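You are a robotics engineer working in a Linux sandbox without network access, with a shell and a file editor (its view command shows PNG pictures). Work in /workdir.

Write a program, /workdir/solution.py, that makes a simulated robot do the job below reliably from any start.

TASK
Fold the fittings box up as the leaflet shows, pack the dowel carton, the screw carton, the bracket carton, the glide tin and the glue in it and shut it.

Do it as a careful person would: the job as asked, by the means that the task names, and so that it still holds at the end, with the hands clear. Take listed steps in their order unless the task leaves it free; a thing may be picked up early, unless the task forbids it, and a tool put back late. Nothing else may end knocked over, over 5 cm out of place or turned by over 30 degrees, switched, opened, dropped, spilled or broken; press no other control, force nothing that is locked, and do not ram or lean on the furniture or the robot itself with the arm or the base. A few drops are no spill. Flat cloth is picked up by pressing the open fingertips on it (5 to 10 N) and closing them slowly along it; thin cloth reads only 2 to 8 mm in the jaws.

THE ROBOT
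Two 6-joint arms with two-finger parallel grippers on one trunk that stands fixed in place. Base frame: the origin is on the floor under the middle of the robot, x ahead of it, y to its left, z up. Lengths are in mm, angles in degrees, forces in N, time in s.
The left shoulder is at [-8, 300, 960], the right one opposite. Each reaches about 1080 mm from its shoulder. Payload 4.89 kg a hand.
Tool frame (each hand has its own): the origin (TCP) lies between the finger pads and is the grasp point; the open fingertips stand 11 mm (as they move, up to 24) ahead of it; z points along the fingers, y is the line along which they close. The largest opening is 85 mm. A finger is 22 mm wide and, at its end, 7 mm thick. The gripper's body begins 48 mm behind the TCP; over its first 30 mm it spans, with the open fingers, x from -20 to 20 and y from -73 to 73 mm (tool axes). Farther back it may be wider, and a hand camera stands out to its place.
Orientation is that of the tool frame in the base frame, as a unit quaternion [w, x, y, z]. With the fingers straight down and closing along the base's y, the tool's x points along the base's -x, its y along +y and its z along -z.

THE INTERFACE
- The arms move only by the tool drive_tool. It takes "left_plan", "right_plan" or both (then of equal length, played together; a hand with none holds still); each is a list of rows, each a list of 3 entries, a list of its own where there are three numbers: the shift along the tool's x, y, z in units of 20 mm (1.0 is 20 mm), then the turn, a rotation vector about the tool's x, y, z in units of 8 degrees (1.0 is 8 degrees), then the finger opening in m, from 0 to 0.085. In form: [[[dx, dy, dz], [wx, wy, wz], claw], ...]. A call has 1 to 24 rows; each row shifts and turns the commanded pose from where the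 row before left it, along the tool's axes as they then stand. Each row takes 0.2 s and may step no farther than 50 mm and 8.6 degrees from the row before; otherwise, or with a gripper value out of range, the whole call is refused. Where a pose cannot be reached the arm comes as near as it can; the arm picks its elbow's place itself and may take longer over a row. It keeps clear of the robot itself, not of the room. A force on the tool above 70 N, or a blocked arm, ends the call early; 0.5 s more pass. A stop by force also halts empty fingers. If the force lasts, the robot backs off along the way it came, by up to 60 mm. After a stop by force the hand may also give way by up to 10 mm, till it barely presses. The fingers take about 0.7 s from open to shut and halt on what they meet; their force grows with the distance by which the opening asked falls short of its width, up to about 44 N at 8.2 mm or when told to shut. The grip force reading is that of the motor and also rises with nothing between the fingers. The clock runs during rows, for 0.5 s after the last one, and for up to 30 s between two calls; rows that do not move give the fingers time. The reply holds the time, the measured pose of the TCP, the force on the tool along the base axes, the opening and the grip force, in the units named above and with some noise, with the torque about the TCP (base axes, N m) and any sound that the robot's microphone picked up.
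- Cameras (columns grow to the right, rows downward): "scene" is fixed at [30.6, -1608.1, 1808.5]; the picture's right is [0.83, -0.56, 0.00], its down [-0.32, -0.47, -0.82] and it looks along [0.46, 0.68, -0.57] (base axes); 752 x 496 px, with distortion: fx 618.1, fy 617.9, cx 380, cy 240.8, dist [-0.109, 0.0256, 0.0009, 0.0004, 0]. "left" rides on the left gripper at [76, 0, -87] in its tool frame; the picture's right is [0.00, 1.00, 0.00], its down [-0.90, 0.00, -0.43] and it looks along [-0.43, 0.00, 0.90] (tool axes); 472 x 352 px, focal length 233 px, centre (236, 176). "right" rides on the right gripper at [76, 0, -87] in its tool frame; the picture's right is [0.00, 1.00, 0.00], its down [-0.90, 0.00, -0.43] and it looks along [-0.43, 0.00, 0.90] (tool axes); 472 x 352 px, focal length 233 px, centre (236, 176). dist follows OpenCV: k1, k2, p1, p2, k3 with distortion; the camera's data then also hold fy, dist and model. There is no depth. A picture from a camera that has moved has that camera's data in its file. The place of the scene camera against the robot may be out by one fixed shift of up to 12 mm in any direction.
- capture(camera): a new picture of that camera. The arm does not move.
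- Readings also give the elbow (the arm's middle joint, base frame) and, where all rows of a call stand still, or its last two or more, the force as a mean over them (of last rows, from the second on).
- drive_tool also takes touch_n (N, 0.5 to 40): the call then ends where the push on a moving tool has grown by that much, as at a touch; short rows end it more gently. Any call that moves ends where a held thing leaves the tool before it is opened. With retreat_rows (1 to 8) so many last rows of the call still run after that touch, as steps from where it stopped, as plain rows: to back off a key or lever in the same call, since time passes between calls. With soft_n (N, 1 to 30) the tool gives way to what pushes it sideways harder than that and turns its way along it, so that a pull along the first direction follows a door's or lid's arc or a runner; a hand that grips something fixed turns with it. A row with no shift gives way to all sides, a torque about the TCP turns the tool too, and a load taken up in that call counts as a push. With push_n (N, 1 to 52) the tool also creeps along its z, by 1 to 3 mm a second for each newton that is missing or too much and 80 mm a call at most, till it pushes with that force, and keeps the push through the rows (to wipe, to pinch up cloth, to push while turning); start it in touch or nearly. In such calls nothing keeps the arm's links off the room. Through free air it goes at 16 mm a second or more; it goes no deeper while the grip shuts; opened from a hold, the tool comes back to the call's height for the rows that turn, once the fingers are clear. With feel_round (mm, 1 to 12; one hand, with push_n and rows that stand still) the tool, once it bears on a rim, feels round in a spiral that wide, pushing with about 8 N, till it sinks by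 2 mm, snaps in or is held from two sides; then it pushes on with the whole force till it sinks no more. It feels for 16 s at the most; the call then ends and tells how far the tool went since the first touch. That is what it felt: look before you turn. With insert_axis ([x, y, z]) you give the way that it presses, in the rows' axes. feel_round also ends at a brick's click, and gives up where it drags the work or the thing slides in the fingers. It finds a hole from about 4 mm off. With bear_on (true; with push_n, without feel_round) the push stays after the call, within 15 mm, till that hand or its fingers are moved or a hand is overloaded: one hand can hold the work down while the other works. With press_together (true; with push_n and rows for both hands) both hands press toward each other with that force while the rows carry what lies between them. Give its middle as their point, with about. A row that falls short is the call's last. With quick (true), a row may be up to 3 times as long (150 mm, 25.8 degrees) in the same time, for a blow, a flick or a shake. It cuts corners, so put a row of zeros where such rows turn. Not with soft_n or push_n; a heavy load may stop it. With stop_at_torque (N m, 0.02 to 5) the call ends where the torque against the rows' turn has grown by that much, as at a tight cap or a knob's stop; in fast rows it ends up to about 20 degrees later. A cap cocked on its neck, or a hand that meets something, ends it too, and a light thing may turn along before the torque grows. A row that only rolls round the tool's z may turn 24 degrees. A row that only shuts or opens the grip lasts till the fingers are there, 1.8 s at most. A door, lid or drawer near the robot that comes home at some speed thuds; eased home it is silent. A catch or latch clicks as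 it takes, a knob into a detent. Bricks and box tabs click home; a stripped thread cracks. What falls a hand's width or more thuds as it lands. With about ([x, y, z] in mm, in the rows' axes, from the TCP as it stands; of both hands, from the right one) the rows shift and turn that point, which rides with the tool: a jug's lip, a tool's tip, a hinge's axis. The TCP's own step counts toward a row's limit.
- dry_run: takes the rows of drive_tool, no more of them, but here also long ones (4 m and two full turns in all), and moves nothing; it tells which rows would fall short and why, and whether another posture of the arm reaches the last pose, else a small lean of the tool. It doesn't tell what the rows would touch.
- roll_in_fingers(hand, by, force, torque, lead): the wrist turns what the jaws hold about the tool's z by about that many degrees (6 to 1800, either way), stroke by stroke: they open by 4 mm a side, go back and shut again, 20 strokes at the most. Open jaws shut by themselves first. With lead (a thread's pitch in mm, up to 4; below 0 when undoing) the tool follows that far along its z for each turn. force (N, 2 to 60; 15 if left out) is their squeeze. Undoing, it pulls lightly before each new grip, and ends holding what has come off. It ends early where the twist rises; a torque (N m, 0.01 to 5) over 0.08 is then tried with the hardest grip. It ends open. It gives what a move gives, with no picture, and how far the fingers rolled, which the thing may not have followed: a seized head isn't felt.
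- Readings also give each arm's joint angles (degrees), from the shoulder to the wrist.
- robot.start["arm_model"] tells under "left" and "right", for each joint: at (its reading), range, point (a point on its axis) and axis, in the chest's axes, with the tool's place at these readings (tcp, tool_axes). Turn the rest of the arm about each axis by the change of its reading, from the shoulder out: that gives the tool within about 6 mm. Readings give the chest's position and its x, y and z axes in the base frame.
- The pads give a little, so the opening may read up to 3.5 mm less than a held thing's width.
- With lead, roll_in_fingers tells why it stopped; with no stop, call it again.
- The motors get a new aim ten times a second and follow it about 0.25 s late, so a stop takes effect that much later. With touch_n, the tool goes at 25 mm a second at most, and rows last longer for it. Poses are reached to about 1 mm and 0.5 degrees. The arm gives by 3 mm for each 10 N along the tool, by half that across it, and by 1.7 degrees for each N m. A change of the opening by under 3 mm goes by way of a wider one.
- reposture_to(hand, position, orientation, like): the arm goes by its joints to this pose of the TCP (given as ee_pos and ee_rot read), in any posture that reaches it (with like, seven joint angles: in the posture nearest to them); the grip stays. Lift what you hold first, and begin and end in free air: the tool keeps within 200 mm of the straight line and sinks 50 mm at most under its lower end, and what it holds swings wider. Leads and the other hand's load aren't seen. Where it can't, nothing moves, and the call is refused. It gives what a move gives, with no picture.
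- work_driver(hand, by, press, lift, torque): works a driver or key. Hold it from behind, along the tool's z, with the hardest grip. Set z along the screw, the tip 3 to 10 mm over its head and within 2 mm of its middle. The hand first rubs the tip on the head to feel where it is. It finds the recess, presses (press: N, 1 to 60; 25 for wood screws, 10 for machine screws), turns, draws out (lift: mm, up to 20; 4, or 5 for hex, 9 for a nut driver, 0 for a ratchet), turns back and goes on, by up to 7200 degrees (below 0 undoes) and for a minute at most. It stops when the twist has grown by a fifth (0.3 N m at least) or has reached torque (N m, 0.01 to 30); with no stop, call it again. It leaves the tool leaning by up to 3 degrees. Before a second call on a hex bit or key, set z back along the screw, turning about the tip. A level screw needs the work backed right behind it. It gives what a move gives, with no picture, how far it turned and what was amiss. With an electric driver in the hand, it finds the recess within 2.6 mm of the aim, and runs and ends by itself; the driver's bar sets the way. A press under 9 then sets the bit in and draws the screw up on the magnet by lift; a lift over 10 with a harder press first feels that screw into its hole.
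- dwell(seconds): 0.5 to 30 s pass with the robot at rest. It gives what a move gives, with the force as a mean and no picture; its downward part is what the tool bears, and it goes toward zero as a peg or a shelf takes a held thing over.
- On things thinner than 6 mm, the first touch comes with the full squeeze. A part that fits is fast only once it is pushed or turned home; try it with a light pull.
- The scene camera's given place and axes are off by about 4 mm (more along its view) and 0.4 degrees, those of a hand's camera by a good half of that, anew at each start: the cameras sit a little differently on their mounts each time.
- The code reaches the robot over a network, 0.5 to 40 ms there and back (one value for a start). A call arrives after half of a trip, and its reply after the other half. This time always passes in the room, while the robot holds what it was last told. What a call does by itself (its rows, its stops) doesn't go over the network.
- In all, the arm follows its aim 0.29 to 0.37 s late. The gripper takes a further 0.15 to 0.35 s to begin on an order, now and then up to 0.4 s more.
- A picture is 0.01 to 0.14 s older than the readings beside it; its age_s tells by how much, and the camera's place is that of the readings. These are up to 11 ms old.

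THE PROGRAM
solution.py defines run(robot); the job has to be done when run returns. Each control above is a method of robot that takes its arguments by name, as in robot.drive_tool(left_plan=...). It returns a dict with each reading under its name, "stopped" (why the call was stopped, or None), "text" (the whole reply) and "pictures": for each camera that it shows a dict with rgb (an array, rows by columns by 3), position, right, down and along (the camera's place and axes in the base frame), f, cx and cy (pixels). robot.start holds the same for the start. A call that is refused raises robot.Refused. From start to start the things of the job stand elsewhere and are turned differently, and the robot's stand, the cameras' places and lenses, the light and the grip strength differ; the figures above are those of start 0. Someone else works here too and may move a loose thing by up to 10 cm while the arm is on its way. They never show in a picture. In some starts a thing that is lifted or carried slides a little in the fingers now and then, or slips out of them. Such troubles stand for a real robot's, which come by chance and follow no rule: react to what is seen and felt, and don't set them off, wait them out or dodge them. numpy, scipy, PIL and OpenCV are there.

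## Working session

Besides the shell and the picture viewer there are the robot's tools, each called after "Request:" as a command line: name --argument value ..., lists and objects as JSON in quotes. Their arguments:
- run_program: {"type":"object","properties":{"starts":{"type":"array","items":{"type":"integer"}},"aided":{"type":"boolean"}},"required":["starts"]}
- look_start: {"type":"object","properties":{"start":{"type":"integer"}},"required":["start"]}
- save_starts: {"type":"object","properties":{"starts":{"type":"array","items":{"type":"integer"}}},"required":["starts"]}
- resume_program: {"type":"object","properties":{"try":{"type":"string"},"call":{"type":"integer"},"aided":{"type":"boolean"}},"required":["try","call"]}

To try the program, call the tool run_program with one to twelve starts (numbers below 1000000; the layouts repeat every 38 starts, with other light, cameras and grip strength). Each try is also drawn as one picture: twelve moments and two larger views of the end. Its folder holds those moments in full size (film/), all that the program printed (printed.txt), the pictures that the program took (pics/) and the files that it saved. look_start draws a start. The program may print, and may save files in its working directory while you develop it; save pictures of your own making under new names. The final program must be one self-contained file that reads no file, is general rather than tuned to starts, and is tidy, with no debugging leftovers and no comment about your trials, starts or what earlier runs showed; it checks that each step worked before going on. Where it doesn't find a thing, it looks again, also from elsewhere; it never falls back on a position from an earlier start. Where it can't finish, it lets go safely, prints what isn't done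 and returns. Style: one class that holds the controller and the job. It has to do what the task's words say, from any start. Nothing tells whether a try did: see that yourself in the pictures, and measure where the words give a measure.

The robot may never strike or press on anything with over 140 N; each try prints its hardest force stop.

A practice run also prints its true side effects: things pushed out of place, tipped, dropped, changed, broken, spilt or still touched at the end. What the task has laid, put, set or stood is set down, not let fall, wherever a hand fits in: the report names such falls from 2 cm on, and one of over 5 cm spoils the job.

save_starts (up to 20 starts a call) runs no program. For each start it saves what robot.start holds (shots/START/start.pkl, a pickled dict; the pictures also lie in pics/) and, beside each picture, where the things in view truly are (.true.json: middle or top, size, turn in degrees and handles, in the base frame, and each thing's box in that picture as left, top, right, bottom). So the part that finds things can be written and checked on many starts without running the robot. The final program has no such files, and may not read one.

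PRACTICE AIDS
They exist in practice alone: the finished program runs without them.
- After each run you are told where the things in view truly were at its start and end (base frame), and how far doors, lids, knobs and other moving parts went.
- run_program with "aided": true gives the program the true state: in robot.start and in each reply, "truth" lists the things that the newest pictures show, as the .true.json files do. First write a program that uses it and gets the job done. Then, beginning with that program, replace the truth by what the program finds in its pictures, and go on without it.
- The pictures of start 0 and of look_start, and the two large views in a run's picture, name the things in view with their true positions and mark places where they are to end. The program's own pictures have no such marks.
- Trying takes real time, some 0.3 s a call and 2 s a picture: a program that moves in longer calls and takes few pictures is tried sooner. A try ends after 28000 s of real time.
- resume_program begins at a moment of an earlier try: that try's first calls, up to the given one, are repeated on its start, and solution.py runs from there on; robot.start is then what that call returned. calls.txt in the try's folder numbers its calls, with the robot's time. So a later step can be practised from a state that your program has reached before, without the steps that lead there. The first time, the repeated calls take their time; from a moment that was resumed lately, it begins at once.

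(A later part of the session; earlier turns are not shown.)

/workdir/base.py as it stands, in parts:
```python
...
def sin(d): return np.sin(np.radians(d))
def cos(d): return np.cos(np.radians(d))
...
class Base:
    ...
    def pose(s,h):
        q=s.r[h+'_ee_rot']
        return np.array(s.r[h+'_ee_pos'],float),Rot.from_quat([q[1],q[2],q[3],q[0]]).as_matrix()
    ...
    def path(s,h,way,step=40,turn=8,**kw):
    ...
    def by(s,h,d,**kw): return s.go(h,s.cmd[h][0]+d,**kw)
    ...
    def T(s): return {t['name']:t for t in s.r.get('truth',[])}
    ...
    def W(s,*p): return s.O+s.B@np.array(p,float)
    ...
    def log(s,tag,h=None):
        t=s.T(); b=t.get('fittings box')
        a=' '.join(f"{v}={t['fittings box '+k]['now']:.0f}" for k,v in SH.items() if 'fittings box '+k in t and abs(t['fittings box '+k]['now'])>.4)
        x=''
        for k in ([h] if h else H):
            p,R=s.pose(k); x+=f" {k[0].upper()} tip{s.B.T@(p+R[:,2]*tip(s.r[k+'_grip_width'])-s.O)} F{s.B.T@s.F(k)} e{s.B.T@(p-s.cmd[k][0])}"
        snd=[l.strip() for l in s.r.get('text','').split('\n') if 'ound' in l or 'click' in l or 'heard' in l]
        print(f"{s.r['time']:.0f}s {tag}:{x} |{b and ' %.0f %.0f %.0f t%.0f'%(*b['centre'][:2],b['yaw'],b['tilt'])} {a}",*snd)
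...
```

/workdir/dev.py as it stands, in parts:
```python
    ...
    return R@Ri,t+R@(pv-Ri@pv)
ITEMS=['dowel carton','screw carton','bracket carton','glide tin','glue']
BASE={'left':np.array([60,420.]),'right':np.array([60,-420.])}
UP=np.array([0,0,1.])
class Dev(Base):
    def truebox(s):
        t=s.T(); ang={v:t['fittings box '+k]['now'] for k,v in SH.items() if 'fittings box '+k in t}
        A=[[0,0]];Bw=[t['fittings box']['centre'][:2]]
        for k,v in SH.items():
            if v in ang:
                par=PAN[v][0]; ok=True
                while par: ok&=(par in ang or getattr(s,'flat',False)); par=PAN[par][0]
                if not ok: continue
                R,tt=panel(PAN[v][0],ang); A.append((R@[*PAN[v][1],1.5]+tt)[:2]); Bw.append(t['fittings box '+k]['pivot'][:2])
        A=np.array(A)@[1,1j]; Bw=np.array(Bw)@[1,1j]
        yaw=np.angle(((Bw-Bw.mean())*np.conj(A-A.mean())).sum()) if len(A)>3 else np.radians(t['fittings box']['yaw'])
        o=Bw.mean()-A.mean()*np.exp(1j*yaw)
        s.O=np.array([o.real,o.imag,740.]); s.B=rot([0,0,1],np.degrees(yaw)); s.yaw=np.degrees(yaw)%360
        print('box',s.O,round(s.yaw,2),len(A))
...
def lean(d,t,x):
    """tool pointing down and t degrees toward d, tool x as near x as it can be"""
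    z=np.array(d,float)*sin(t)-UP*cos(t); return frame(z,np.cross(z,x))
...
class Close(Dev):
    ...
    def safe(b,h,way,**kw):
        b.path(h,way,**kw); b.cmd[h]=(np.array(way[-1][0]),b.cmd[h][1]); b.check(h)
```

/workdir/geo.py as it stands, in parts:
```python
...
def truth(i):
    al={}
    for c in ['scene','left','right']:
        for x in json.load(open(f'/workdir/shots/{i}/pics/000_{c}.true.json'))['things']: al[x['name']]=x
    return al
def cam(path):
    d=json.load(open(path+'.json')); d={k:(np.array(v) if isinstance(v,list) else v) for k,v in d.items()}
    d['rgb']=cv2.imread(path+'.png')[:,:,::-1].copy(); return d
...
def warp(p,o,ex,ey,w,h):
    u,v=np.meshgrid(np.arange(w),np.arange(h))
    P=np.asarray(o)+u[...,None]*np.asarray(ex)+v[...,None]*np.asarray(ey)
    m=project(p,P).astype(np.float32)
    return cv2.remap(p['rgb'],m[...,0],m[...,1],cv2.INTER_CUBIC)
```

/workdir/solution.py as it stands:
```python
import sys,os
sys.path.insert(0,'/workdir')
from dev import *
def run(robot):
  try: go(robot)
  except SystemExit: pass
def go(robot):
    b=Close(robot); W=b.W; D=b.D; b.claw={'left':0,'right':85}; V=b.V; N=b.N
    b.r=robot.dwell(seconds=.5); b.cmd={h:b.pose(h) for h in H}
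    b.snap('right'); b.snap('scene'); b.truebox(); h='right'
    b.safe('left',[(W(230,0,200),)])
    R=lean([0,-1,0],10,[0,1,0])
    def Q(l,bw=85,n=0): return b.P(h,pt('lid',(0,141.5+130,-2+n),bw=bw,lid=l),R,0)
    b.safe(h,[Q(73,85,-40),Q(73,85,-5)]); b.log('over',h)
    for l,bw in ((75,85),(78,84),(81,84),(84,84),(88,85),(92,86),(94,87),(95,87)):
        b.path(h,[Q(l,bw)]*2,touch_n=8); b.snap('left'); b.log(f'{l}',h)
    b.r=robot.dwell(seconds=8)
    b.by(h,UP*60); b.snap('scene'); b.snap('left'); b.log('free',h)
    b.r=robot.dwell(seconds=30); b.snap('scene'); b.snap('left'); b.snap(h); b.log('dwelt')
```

View /workdir/v/a.png

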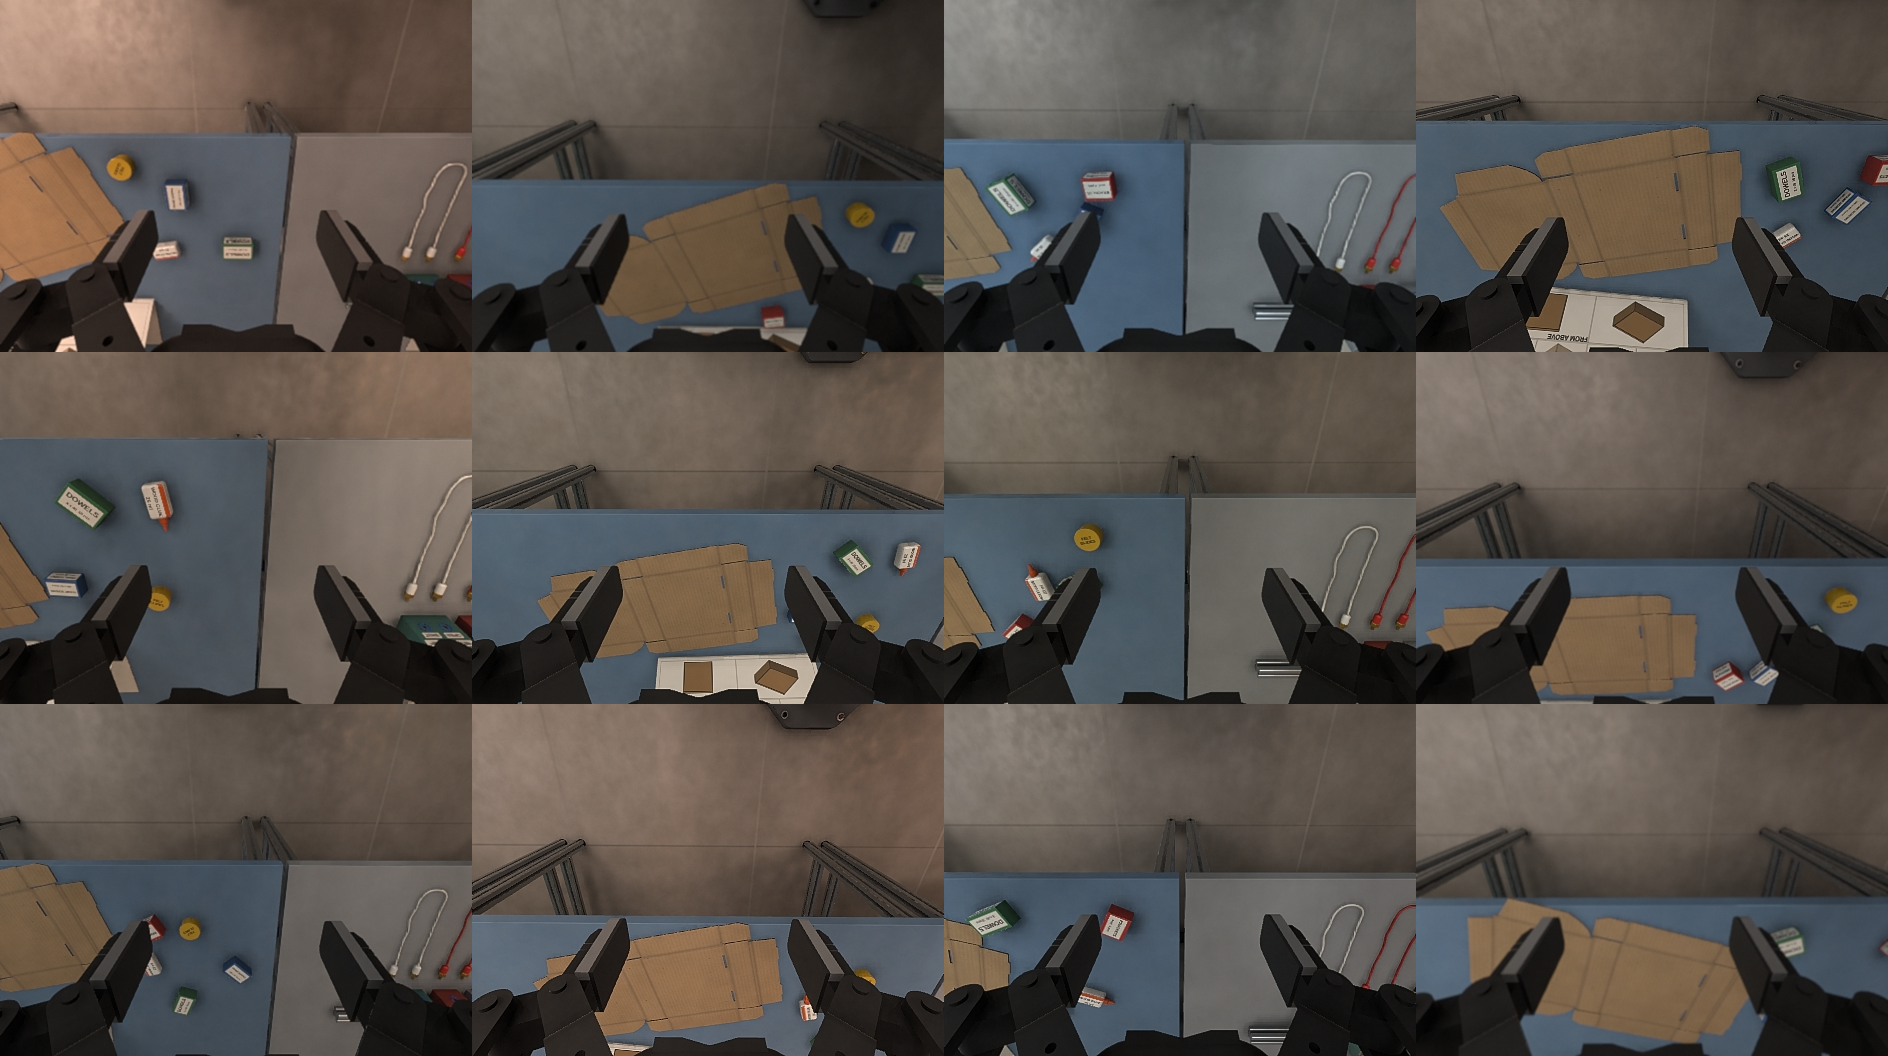

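View /workdir/v/b.png

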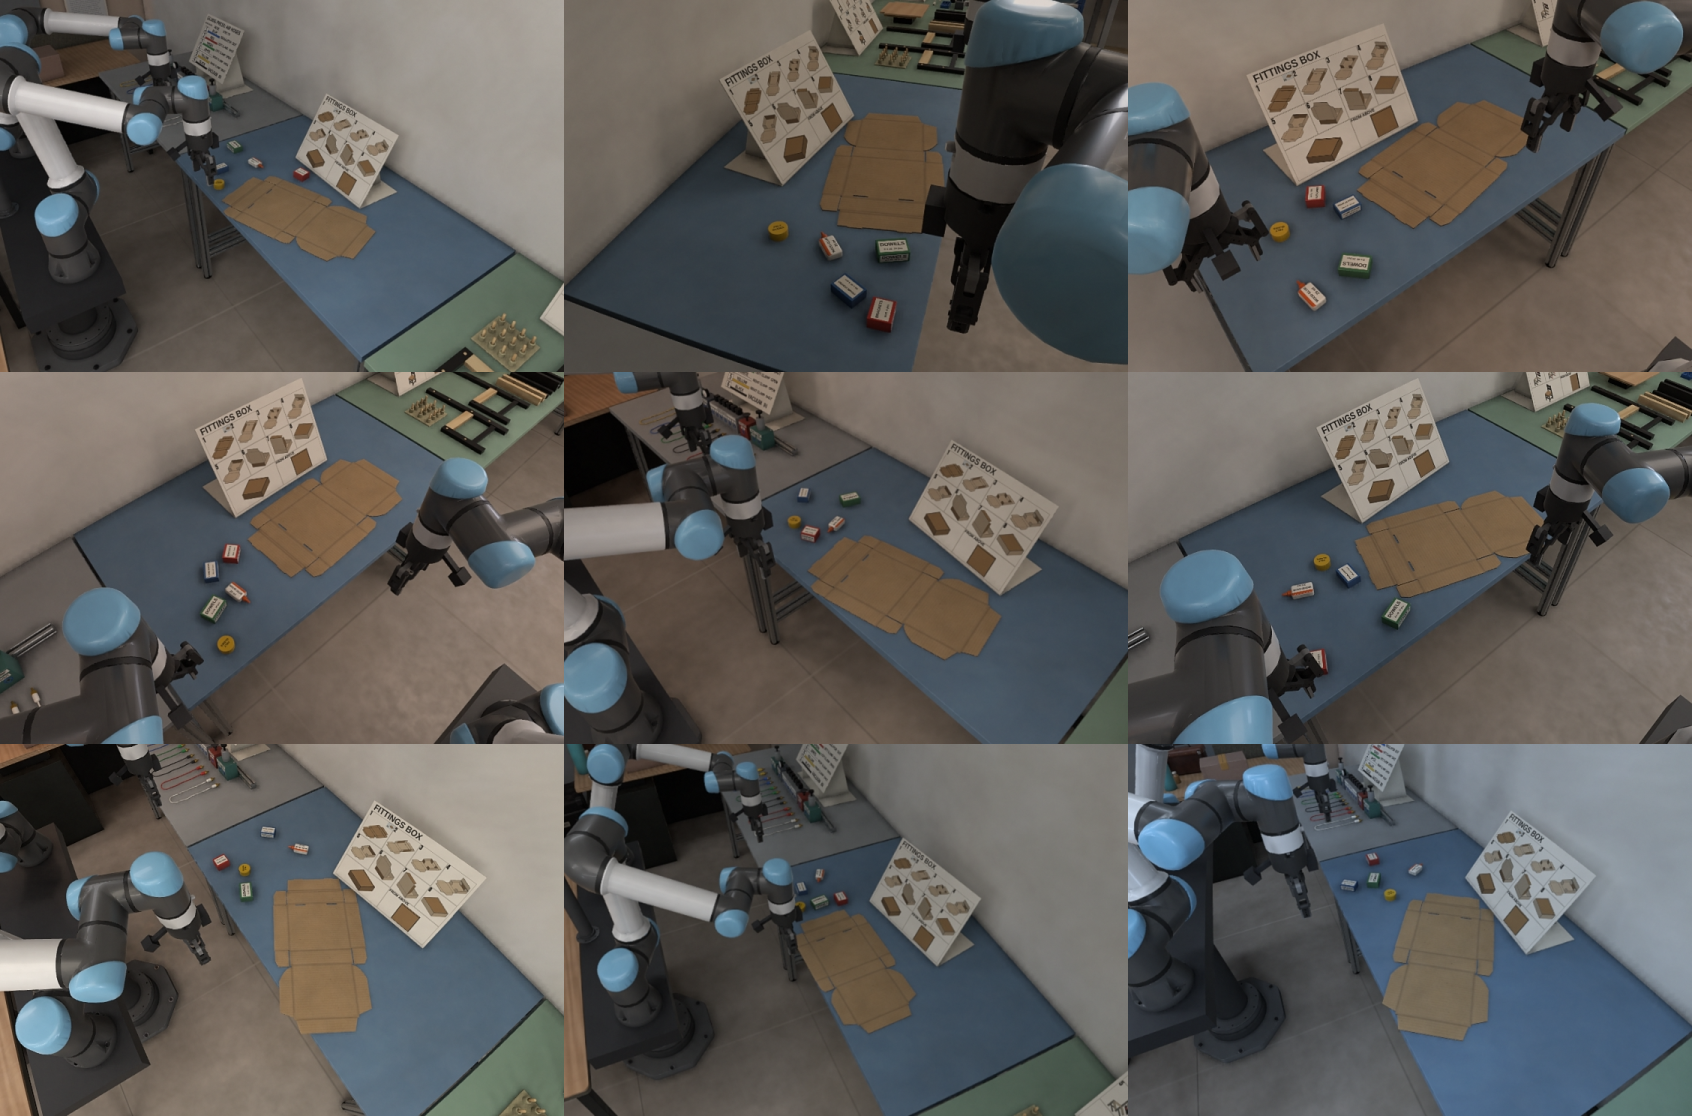

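```bash
cd /workdir; cat > /tmp/lay.py <<'E'
import sys; sys.path.insert(0,'/workdir')
from geo import *; from base import *
OUT=np.array([(96,-196),(96,-148),(101,-148),(149,-140),(151,-88),(151,88),(149,140),(101,147),(97,150),(121,159),(139,193),(139,291),(97,308),(92,314),(80,356)])
OUT=np.r_[OUT,OUT[::-1]*[-1,1]]
tiles=[]
for i in range(38):
    t=truth(i); im=np.full((260,380,3),255,np.uint8)
    def px(p): p=np.atleast_2d(p); return np.c_[(200-p[:,1])/3.7,(1350-p[:,0])/3.3].astype(np.int32)
    p=cam(f'shots/{i}/pics/000_scene')
    im=warp(p,[1350,200,740],[0,-3.7,0],[-3.3,0,0],380,260)[:,:,::-1].copy(); im=np.clip(im*1.4,0,255).astype(np.uint8)
    b=t['fittings box']; R=rot([0,0,1],b['yaw'])[:2,:2]
    cv2.polylines(im,[px(OUT@R.T+b['centre'][:2])],True,(0,0,255))
    cv2.polylines(im,[px(-OUT+[770,-165])],True,(0,255,255))
    for n in ['dowel carton','screw carton','bracket carton','glide tin','glue']:
        if n in t: cv2.circle(im,tuple(px(t[n]['centre'][:2])[0].tolist()),6,(255,0,255))
    cv2.circle(im,tuple(px([60,-420])[0].tolist()),0,(0,0,0))
    a=np.radians(np.arange(-60,60,3)); cv2.polylines(im,[px(np.c_[60+900*np.cos(a),-420+900*np.sin(a)])],False,(0,255,0))
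    cv2.putText(im,str(i),(5,20),0,.7,(255,255,255),2); tiles.append(im)
    l=t.get('box leaflet'); print(i,b['centre'][:2],b['yaw']%360,l and (l['centre'],l['yaw'],l['size']))
tiles+=[tiles[0]*0]*2
cv2.imwrite('v/a.png',np.vstack([np.hstack(tiles[i:i+5]) for i in range(0,20,5)]))
cv2.imwrite('v/b.png',np.vstack([np.hstack(tiles[i:i+5]) for i in range(20,40,5)]))
E
python3 /tmp/lay.py
```

```text
0 [774.0, -469.0] 200.0 None
1 [801.0, -495.0] 177.0 None
2 [830.0, -399.0] 148.0 None
3 [771.0, -492.0] 190.0 None
4 [815.0, -472.0] 195.0 None
5 [734.0, -492.0] 169.0 None
6 [834.0, -543.0] 190.0 None
7 [780.0, -492.0] 137.0 None
8 [849.0, -490.0] 162.0 None
9 [828.0, -539.0] 176.0 None
10 [769.0, -367.0] 175.0 None
11 [755.0, -424.0] 179.0 None
12 [819.0, -539.0] 183.0 None
13 [790.0, -487.0] 195.0 None
14 [831.0, -537.0] 175.0 None
15 [797.0, -535.0] 182.0 None
16 [750.0, -541.0] 178.0 None
17 [818.0, -433.0] 192.0 None
18 [808.0, -472.0] 164.0 None
19 [834.0, -530.0] 192.0 None
20 [848.0, -437.0] 179.0 None
21 [845.0, -482.0] 156.0 None
22 [778.0, -465.0] 198.0 None
23 [845.0, -383.0] 178.0 None
24 [810.0, -505.0] 161.0 None
25 [851.0, -481.0] 163.0 None
26 [790.0, -547.0] 179.0 None
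27 [817.0, -477.0] 188.0 None
28 [827.0, -449.0] 149.0 None
29 [827.0, -504.0] 172.0 None
30 [735.0, -515.0] 170.0 None
31 [793.0, -421.0] 182.0 None
32 [824.0, -485.0] 161.0 None
33 [820.0, -471.0] 176.0 None
34 [870.0, -522.0] 143.0 None
35 [748.0, -511.0] 200.0 None
36 [813.0, -457.0] 179.0 None
37 [798.0, -472.0] 176.0 None
```

View /workdir/v/a.png

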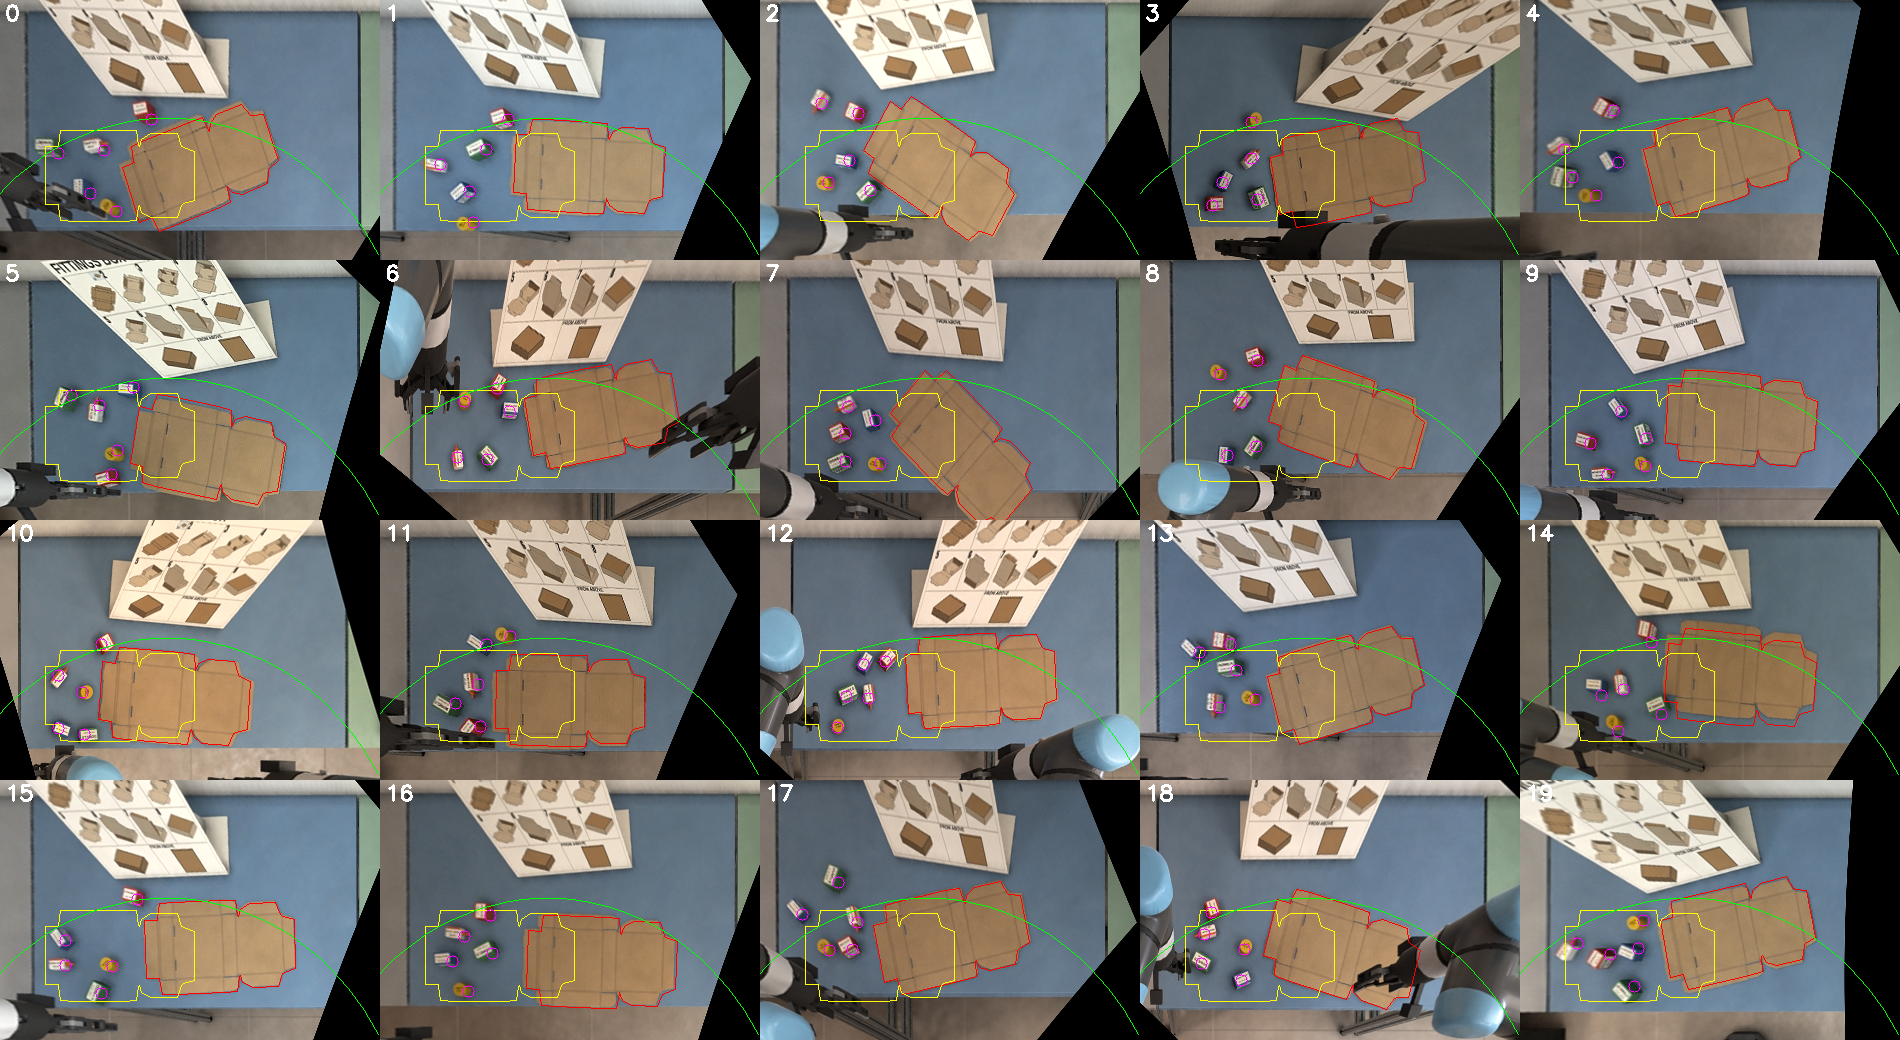

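View /workdir/v/b.png

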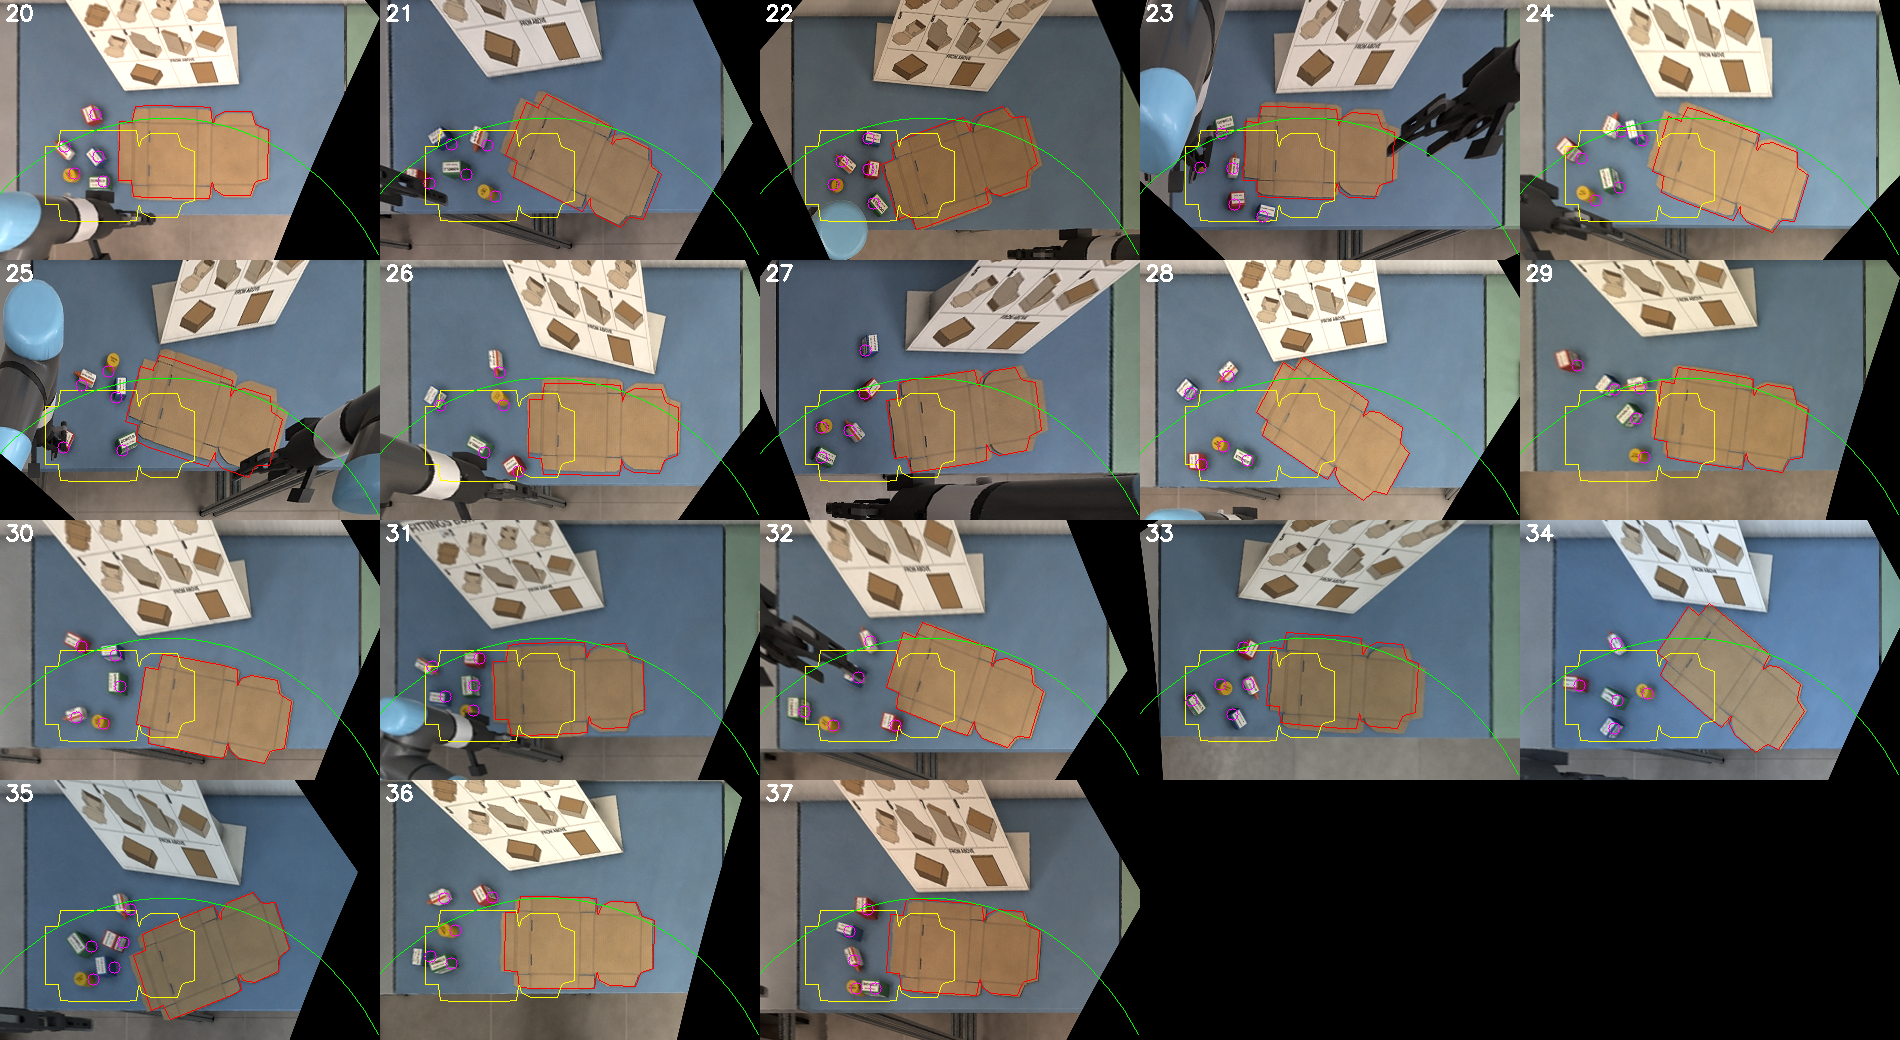

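```bash
cd /workdir; cat > /tmp/it.py <<'E'
import sys; sys.path.insert(0,'/workdir')
from geo import *; from dev import *
L=[]
for i in range(38):
    t=truth(i)
    for n in ITEMS:
        if n not in t: print('missing',i,n); continue
        p=np.array(t[n]['centre'][:2]); dr=np.linalg.norm(p-BASE['right']); dl=np.linalg.norm(p-BASE['left'])
        az=np.degrees(np.arctan2(*(p-BASE['right'])[::-1]))
        if dr>925: L.append((dr,i,n,p,dl,(t[n]['yaw']-az+90)%180-90))
    P=np.array([t[n]['centre'][:2] for n in ITEMS if n in t]); d=np.linalg.norm(P[:,None]-P[None],axis=2)+np.eye(len(P))*999
    print(i,int(d.min()),end='; ')
print()
for x in sorted(L,key=lambda x:-x[0]): print('%.0f'%x[0],x[1],x[2],x[3],'left %.0f rel yaw %.0f'%(x[4],x[5]))
E
python3 /tmp/it.py; cat runs/011_start10/solution.py | sed -n '4,$p'; cat runs/013_start10/solution.py | sed -n '4,$p'; cut -c1-200 runs/013_start10/printed.txt
```

```text
0 112; 1 102; 2 104; 3 81; 4 98; 5 82; 6 89; 7 89; 8 110; 9 92; 10 98; 11 95; 12 80; 13 86; 14 84; 15 82; 16 94; 17 87; 18 77; 19 95; 20 83; 21 112; 22 81; 23 112; 24 84; 25 88; 26 108; 27 98; 28 99; 29 95; 30 104; 31 83; 32 116; 33 103; 34 95; 35 85; 36 81; 37 72; 
1027 2 glue [1009.  -27.] left 1049 rel yaw -53
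1027 29 bracket carton [1002.  -12.] left 1036 rel yaw -6
1019 27 screw carton [1053. -190.] left 1165 rel yaw -7
1008 17 dowel carton [1012.  -89.] left 1080 rel yaw -40
977 8 bracket carton [1020. -236.] left 1163 rel yaw -83
975 36 glue [958. -40.] left 1009 rel yaw -89
968 8 glide tin [973. -98.] left 1050 rel yaw 13
965 17 screw carton [907.  43.] left 927 rel yaw 14
965 4 bracket carton [ 985. -146.] left 1084 rel yaw -49
954 28 screw carton [911.  12.] left 944 rel yaw -70
950 28 glue [ 964. -129.] left 1058 rel yaw -66
950 20 bracket carton [ 971. -152.] left 1076 rel yaw 7
949 2 bracket carton [ 974. -163.] left 1084 rel yaw -39
946 25 glide tin [ 981. -203.] left 1112 rel yaw 50
943 13 screw carton [914. -21.] left 961 rel yaw 22
935 26 glue [ 978. -243.] left 1132 rel yaw -7
932 25 glue [ 936. -102.] left 1020 rel yaw 46
928 30 bracket carton [ 932. -102.] left 1016 rel yaw 46
926 36 bracket carton [ 963. -215.] left 1104 rel yaw 18
def run(robot):
    b=Dev(robot); b.flat=True; b.truebox(); W=b.W; D=b.D
    h='right'; b.claw[h]=85; b.claw['left']=0
    b.by(h,UP*10); b.go(h,b.cmd[h][0],rot(UP,90)@b.cmd[h][1]); b.by(h,UP*-15,touch_n=3)
    for n,step in ((4,4),(10,4),(10,10)):
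        b.path(h,[(b.cmd[h][0],)]*4,push_n=n); b.log('push',h)
        b.go(h,b.cmd[h][0]+[0,30,0],rot(UP,3)@b.cmd[h][1],step=step,push_n=n); b.log(f'drag {n} {step}',h); b.truebox()
    b.by(h,UP*20); b.go(h,W(0,375,40)); b.snap(h);b.truebox(); R=frame(-UP,D(1,0,0))
    if R[:,1]@b.cmd[h][1][:,1]<0: R=frame(-UP,D(-1,0,0))
    b.fine(h,W(0,372,15),R); b.by(h,UP*-10,touch_n=2); b.by(h,UP*.5); b.log('down',h)
    b.by(h,D(0,-20,0),step=5); b.log('push',h); b.truebox()
    for k in range(2):
        c=W(0,80,0); p,R=b.cmd[h]; Q=rot(UP,3)
        b.go(h,c+Q@(p-c)+D(0,-40,0),Q@R,step=8); b.log('push',h); b.truebox()
    b.by(h,D(0,10,0));b.by(h,UP*200); b.snap(h); b.truebox()
def run(robot):
    b=Dev(robot); b.flat=True; W=b.W; D=b.D
    h='right'; b.claw[h]=85; b.claw['left']=0; b.snap(h); b.truebox()
    R=frame(-UP,D(1,0,0))
    if R[:,1]@b.cmd[h][1][:,1]<0: R=frame(-UP,D(-1,0,0))
    b.fine(h,W(0,372,15),R); b.by(h,UP*-10,touch_n=2); b.by(h,UP*.5)
    b.by(h,D(0,-10,0),step=5); c=W(0,80,0); p,R=b.cmd[h]; Q=rot(UP,-3)
    b.go(h,c+Q@(p-c)+D(0,-50,0),Q@R,step=8); b.by(h,D(0,10,0)); b.rise(h,200)
    V=lean([0,1,0],0,[1,0,0])
    b.run(h,[(60,0,250)],V); b.snap(h); b.truebox(); b.flat=False
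    b.run(h,[(-170,60,130)],V)
    b.holdb('left',0,-55,lean([0,1,0],15,[0,-1,0]),45); b.log('hold')
    for sx in (-1,1):
        b.run(h,[(sx*170,60,100),(sx*170,-20,40)],V); b.snap(h); b.snap('left')
        L=b.lift(h,(101.5*sx,-20,0),(sx,0,0),50,V); b.log('down',h)
        b.run(h,[(sx*168,30,2)],V)
        pts=b.sweep(h,(101.5*sx,30,0),(sx,0,0),L,V,12,135)
        b.r=robot.dwell(seconds=30 if sx<0 else 8); b.snap('left')
        b.run(h,pts[::-1][2:12:2]+[(sx*150,60,100)],V,step=15); b.log('off'); b.snap(h)
    for sx in (1,-1):
        b.ear(h,sx,1,V); b.snap(h)
    b.run(h,[(-100,200,150)],V); b.snap('scene')
box [ 759.1 -210.6  740. ] 183.96 8
box [ 760.9 -155.2  740. ] 181.29 11
157s hold: L tip[ -0.3 -54.5   4.7] F[11.3 -5.9 44.1] e[ 0.1 -0.  -0.6] R tip[-167.8   60.8  132.6] F[-0.2 -0.2 -0.1] e[2.4 0.9 2.6] | ([761.0, -155.0, 741.0], -179.0, 0) 
164s edge: R tip[-162.5  -20.8   -0.1] F[0.1 0.4 0.5] e[0. 0. 0.] | ([761.0, -155.0, 741.0], -179.0, 0) Ls=1
166s pressed 4.2: R tip[-162.4  -20.5   -0. ] F[-13.7  -3.1  -0.3] e[-3.8  0.3  0.1] | ([761.0, -156.0, 741.0], -179.0, 0) Ls=1
169s lifted: R tip[-157.2  -19.8   21.6] F[-12.5  -3.8   0. ] e[-3.9  0.4  0.2] | ([761.0, -156.0, 741.0], -179.0, 0) Ls=27
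170s down: R tip[-168.1  -18.4   -0. ] F[-0.4 -0.4 -0.3] e[ 0.4  1.6 -2. ] | ([761.0, -156.0, 741.0], -179.0, 0) Ls=8
176s swept 135: R tip[-84.9  31.1  31.4] F[-3.3  0.3  1.2] e[-0.2  1.2 -0.2] | ([761.0, -156.0, 741.0], -179.0, 0) Ls=134
209s off: L tip[ -1.6 -53.3   4.7] F[ 7.4 -2.5 44.2] e[-1.2  1.2 -0.6] R tip[-150.1   61.1   97.6] F[ 0.3 -0.4 -0.4] e[-0.1  1.1 -2.4] | ([761.0, -156.0, 741.0], -179.0, 0) Ls=80
219s edge: R tip[161.5 -20.1  -0.2] F[-0.1 -0.4 -0.2] e[0. 0. 0.] | ([762.0, -156.0, 741.0], -179.0, 0) Ls=80
222s pressed 4.5: R tip[161.2 -20.1  -0.2] F[11.3  2.6  1. ] e[ 3.9 -0.1  0. ] | ([762.0, -156.0, 741.0], -179.0, 0) Ls=80
224s lifted: R tip[155.6 -20.   20.4] F[16.2  2.9  1. ] e[ 3.4 -0.1 -0.3] | ([763.0, -156.0, 741.0], -179.0, 0) Rs=24 Ls=80
225s down: R tip[167.6 -20.4   3.1] F[-0.5  0.  -0.1] e[ 0.1 -0.4  1.1] | ([763.0, -156.0, 741.0], -179.0, 0) Rs=6 Ls=80
232s swept 135: R tip[85.9 28.1 33.2] F[1.4 0.7 3.1] e[ 0.6 -2.   2.3] | ([764.0, -156.0, 741.0], -179.0, 0) Rs=129 Ls=80
243s off: L tip[ -3.9 -53.1   4.8] F[ 2.7 -1.2 44.9] e[-3.3  1.4 -0.6] R tip[149.5  57.8 100.5] F[-0.3 -0.3  0.8] e[-0.5 -2.3  0.5] | ([764.0, -156.0, 741.0], -179.0, 0) Rs=76 Ls=80
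249s ear 1 1: R tip[82.8 58.7 27. ] F[0.3 0.1 0. ] e[-0.5 -1.8  1. ] | ([764.0, -156.0, 741.0], -179.0, 0) Rs=71 Ls=80 Rbe=162
251s off: R tip[75.8 98.  75.5] F[-0.2 -0.6  1. ] e[-0.6 -0.9  0.5] | ([764.0, -156.0, 741.0], -179.0, 0) Rs=68 Ls=80 Rbe=84
258s ear -1 1: R tip[-83.5  58.   26.9] F[ 0.4  0.4 -0.7] e[-0.3 -2.4  0.9] | ([764.0, -156.0, 741.0], -179.0, 0) Rs=68 Ls=74 Rbe=84 Lbe=158
260s off: R tip[-77.3  95.8  76.6] F[0.  0.1 0.4] e[-1.  -3.2  1.6] | ([764.0, -156.0, 741.0], -179.0, 0) Rs=68 Ls=72 Rbe=84 Lbe=82
```

```bash
cd /workdir; cut -c1-220 runs/011_start10/printed.txt; for r in 008 009 010; do echo "## $r"; sed -n '4,$p' runs/${r}_start*/solution.py; cut -c1-200 runs/${r}_start*/printed.txt | tail -12; done
```

```text
box [ 768.8 -366.8  740. ] 174.94 11
103s push: R tip[ 1.1 39.3  2.7] F[1.8 0.5 4.9] e[ 0.   0.  -0.2] | ([769.0, -367.0, 741.0], 175.0, 0) 
105s drag 4 4: R tip[3.5 9.7 2.9] F[0.4 1.1 3.6] e[-0.3  0.3  0. ] | ([769.0, -349.0, 741.0], 176.0, 0) 
box [ 768.9 -349.   740. ] 175.53 11
106s push: R tip[ 2.3 27.4  2.7] F[1.7 1.8 8.2] e[-0.3  0.3 -0.2] | ([769.0, -349.0, 741.0], 176.0, 0) 
108s drag 10 4: R tip[ 4.3 -1.3  2.2] F[-0.8  3.3 10.4] e[-0.6  1.5 -1.2] | ([770.0, -327.0, 741.0], 177.0, 0) 
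box [ 769.6 -326.5  740. ] 177.06 11
110s push: R tip[ 3.6 21.   2.2] F[1.5 3.7 8.6] e[-0.7  1.4 -1.2] | ([770.0, -327.0, 741.0], 177.0, 0) 
111s drag 10 10: R tip[ 6.  -9.2  1.5] F[0.2 3.6 8.9] e[ 0.1  1.1 -2.2] | ([768.0, -306.0, 741.0], 178.0, 0) 
box [ 768.4 -305.7  740. ] 178.35 11
STOP stopped in row 1 (right hand): the held thing left the tool; the commanded 
box [ 768.5 -305.9  740. ] 178.36 10
121s down: R tip[ -0.4 370.9  -0.2] F[-0.5 -0.4 -0.3] e[-0.1  0.2 -0.5] | ([768.0, -306.0, 741.0], 178.0, 0) 
122s push: R tip[ -0.5 351.5   0.4] F[ 1.1  0.4 -0.5] e[-0.1  0.8  0.1] | ([769.0, -290.0, 741.0], 178.0, 0) 
box [ 768.7 -290.   740. ] 178.47 10
124s push: R tip[-14.3 325.9   1.2] F[ 0.1  0.6 -0.4] e[ 0.6 -0.3  0.9] | ([766.0, -248.0, 741.0], -179.0, 0) 
box [ 765.7 -248.5  740. ] 180.9 9
126s push: R tip[-18.4 329.    1.1] F[0.3 0.9 0.2] e[0.1 1.6 0.8] | ([759.0, -211.0, 741.0], -176.0, 0) 
box [ 759.  -210.8  740. ] 183.97 9
box [ 759.1 -210.6  740. ] 183.96 8
## 008
def run(robot):
    b=Base(robot); b.truebox(); W=b.W; D=b.D
    u=unit([640,-720,0]); RL=frame(u*sin(30)-[0,0,cos(30)],[-u[1],u[0],0])
    b.go('right',[700,-560,950],c=0)
    b.hold('left',W(30,0,3),RL,45)
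    R=frame([0,0,-1],D(0,1,0))
    if R[1,1]<0: R=frame([0,0,-1],D(0,-1,0))
    def P(x,z): return W(-x-11,0,z+24)
    b.go('right',P(160,100),R)
    b.fine('right',P(154,3)); b.snap('right'); b.log('above')
    for x in np.arange(153,140,-1):
        b.go('right',P(x,0.5)); 
        if np.linalg.norm(b.F('right')[:2])>14: break
    b.log(f'in {x}','right')
    L=x-101.6
    for th in (3,6,10,15,20,25,30,40,50,60):
        b.feel('right',[(P(101.6+L*cos(th),.5+L*sin(th)),)],step=3); b.log(f'arc {th}','right')
    b.go('right',P(160,60),step=5); b.log('off','right')
    b.go('right',P(160,2)); b.snap('right')
    for th in (60,90,110,130,150):
        b.feel('right',[(P(101.6+40*cos(t)+2*sin(t),1.5+40*sin(t)-2*cos(t)),) for t in range(10,th+1,10)],step=8); b.log(f'fold {th}','right')
        b.path('right',[(P(101.6+40*cos(t)+2*sin(t),1.5+40*sin(t)-2*cos(t)),) for t in range(th,9,-10)]+[(P(160,3),)],step=8); b.log(f'back {th}','right')
    b.r=robot.dwell(seconds=20); b.log('end')
41s off: R tip[-168.8    0.7   60.5] F[ 0.2  0.1 -0.4] e[2.1 0.7 0.7] | ([770.0, -369.0, 741.0], 175.0, 0) Ls=12
45s fold 60: R tip[-134.7    0.3   37.8] F[-5.7 -1.6  3.2] e[-0.3  0.4  2.9] | ([770.0, -369.0, 741.0], 175.0, 0) Ls=66
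47s back 60: R tip[-168.6    0.7    3.1] F[ 0.1 -0.7 -0.2] e[2.3 0.7 0.3] | ([770.0, -369.0, 741.0], 175.0, 0) Ls=32
51s fold 90: R tip[-113.6   -0.    41.9] F[-3.3 -0.3 -0.8] e[ 1.  -0.   0.6] | ([770.0, -369.0, 741.0], 175.0, 0) Ls=92
54s back 90: R tip[-169.     2.     2.8] F[ 0.3 -0.4 -0.5] e[1.9 2.  0. ] | ([770.0, -369.0, 741.0], 175.0, 0) Ls=46
58s fold 110: R tip[-100.4    0.5   40.1] F[-4.6 -0.1  0.1] e[0.4 0.5 0.5] | ([770.0, -369.0, 741.0], 175.0, 0) Ls=111
61s back 110: R tip[-168.6    0.5    3.5] F[ 0.4 -0.3 -0.8] e[2.2 0.5 0.7] | ([770.0, -369.0, 741.0], 175.0, 0) Ls=57
65s fold 130: R tip[-87.9   0.6  35.5] F[-4.  -0.5  1.3] e[0.4 0.6 2.3] | ([770.0, -369.0, 741.0], 175.0, 0) Ls=129
69s back 130: R tip[-169.    -0.2    3.3] F[-0.4 -0.4  0.6] e[ 1.9 -0.2  0.5] | ([770.0, -369.0, 741.0], 175.0, 0) Ls=67
74s fold 150: R tip[-80.7   0.8  28.2] F[-8.4 -1.6  6.7] e[-1.5  0.9  5.2] | ([770.0, -369.0, 741.0], 175.0, 0) Ls=142 Lfe=-16 Lbe=-16
78s back 150: R tip[-168.4    0.2    3.5] F[ 0.1 -0.8  0.3] e[2.4 0.2 0.7] | ([770.0, -369.0, 741.0], 175.0, 0) Ls=76 Lfe=-4 Lbe=-4
98s end: L tip[26.9  2.6  7.8] F[ 5.4 -4.5 42.8] e[-1.7  2.3 -0.6] R tip[-168.5    0.3    3.6] F[-0.9  0.3 -0.3] e[2.3 0.3 0.8] | ([771.0, -369.0, 741.0], 175.0, 0) Ls=76 Lfe=-4 Lbe=-4
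## 009
def run(robot):
    b=Dev(robot); b.flat=True; b.truebox(); W=b.W; D=b.D
    t=b.T()
    b.go('left',[500,250,1000],c=0)
    for n,to in zip(ITEMS,[(660,-1000),(750,-960),(830,-900),(660,-880),(750,-850)]):
        b.move_item(t[n],to)
    # drag
    h='right'
    R=frame(-UP,D(0,-1,0))
    b.go(h,W(0,40,60),R,85); b.fine(h,W(0,40,22)); b.go(h,W(0,40,5),touch_n=3); b.log('touch',h)
    Q=rot(UP,180-b.yaw); p=np.array([730,-160,b.cmd[h][0][2]])+Q@D(0,40,0)
    b.path(h,[(b.cmd[h][0],)]*3,push_n=10); b.log('push',h)
    b.go(h,p,Q@R,step=15,push_n=10); b.log('drag',h)
    b.by(h,UP*200); b.snap(h); b.truebox()
    b.snap('scene')
bracket carton 44.0 43.2 9
 weight [ 0.4 -0.3  0.2]
glide tin 43.0 42.6 0
 weight [-0.2 -0.4 -0.5]
STOP stopped in row 21 (right hand): the held thing left the tool; the commanded
glue 34.0 34.2 0
 weight [ 0.1  0.8 -1.2]
STOP stopped in row 1 (right hand): the force on the tool changed by as much as 
96s touch: R tip[-0.1 40.2  2.8] F[0.8 1.  1.2] e[0. 0. 0.] | ([769.0, -367.0, 741.0], 175.0, 0) 
97s push: R tip[-0.1 40.1  2.6] F[ 3.3  0.8 10.3] e[ 0.  -0.1 -0.2] | ([769.0, -367.0, 741.0], 175.0, 0) 
101s drag: R tip[  52.2 -161.1    2.2] F[-0.2  2.9  8.5] e[-1.1  1.5 -1. ] | ([749.0, -242.0, 741.0], 175.0, 0) 
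box [ 748.4 -241.9  740. ] 174.69 10
## 010
def run(robot):
    b=Dev(robot); b.flat=True; b.truebox(); W=b.W; D=b.D
    h='right'; b.claw[h]=85; b.claw['left']=0
    for n,step in ((10,4),(25,4),(25,12),(40,8)):
        b.path(h,[(b.cmd[h][0],)]*4,push_n=n); b.log('push',h)
        for k in range(2):
            b.by(h,[-5,25,0],step=step,push_n=n); b.log(f'drag {n} {step}',h)
    for k in range(3):
        b.go(h,b.cmd[h][0],rot(UP,5)@b.cmd[h][1],turn=1,push_n=30); b.log('turn',h); print(b.r['right_torque']); b.truebox()
    b.by(h,UP*200); b.snap(h); b.truebox()
114s drag 40 8: R tip[ 33.8 -97.    1.6] F[ 2.5 -0.4  4.7] e[0. 0. 0.] | ([748.0, -274.0, 741.0], 175.0, 0) Rs=1 Rbe=1
116s turn: R tip[ 30.1 -97.8   1.3] F[ 2.5 -1.2 29.6] e[-3.7 -0.7 -0.7] | ([749.0, -274.0, 741.0], 175.0, 0) Rs=1 Rbe=1
[0.47, 0.26, -0.47]
box [ 748.8 -273.8  740. ] 174.95 10
118s turn: R tip[-0.3 -8.   1. ] F[-6.9 -5.7 28.6] e[-5.9 -1.7 -1.4] | ([749.0, -274.0, 741.0], 175.0, 0) Rs=1 Rbe=1
[0.65, 0.2, -0.64]
box [ 748.8 -273.8  740. ] 174.95 10
120s turn: R tip[-0.9 -8.7  0.6] F[-8.  -6.7 29. ] e[-6.5 -2.4 -1.8] | ([749.0, -274.0, 741.0], 175.0, 0) Rs=1 Lbe=1
[0.64, 0.26, -0.69]
box [ 748.9 -273.8  740. ] 175.0 10
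STOP stopped in row 3 (right hand): the held thing left the tool; the commanded 
box [ 746. -275.  740.] 175.48 10
```

```bash
cd /workdir; cat > solution.py <<'E'
import sys,os,pickle
sys.path.insert(0,'/workdir')
from dev import *
def run(robot):
  try: (go if robot.start['time']>1 else collect)(robot)
  except SystemExit: pass
def go(robot):
    b=Close(robot); W=b.W; D=b.D; b.claw={'left':0,'right':85}; V=b.V; N=b.N
    b.r=robot.dwell(seconds=.5); b.cmd={h:b.pose(h) for h in H}
    b.snap('right'); b.truebox(); h='right'
    b.safe('left',[(W(230,0,200),)])
    R=lean([0,-1,0],10,[0,1,0])
    b.safe(h,[b.P(h,(0,-45,150),R),b.P(h,(0,-45,118),R)]); b.log('over',h)
    for y,z in ((-42,108),(-37,100),(-32,92),(-27,84),(-22,76),(-18,68),(-28,60),(-38,53),(-42,50)):
        b.path(h,[b.P(h,(0,y,z),R)]*2,touch_n=8); b.snap('left'); b.log(f'{z}',h)
    b.r=robot.dwell(seconds=2)
    b.by(h,UP*60);  b.snap('left'); b.log('free',h)
def collect(robot):
    b=Close(robot); T=b.T(); out=[]
    def snap(h,tag):
        p=b.snap(h); out.append(dict(tag=tag,h=h,pic=p,truth=b.r['truth'],pose=b.pose(h)))
    b.path('left',[(np.array([560,250,1050.]),None,85)],step=48)
    h='right'
    for x,y,az in ((690,-850,-15),(700,-500,0),(700,-150,10)):
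        d=np.array([cos(az),sin(az),0]); b.path(h,[(np.array([x,y,1100.]),lean(d,10,-d),85)],step=48); snap(h,'survey'); T.update(b.T())
    for n in ITEMS:
        p=np.array(T[n]['centre']); u=p[:2]-BASE[h]; r=np.linalg.norm(u); u=np.r_[u/r,0]; t=np.clip((r-850)/4,0,40)
        y=T[n]['yaw']; a=np.array([cos(y),sin(y),0]); a*=np.sign(a@u)
        R=lean(u,t,-a if t<5 else -u); b.path(h,[(p-R[:,2]*110,R)],step=48); snap(h,n)
    O=np.array(T['fittings box']['centre'])
    for az in (0,90,-90):
        d=np.array([cos(az),sin(az),0]); b.path(h,[(np.r_[min(O[0],800)-40*(az==0),O[1]-40,930],lean(d,0,-d),0)],step=48); snap(h,'blank')
    pickle.dump(dict(shots=out,truth=T),open('data.pkl','wb'))
E
```

```text
(no output)
```

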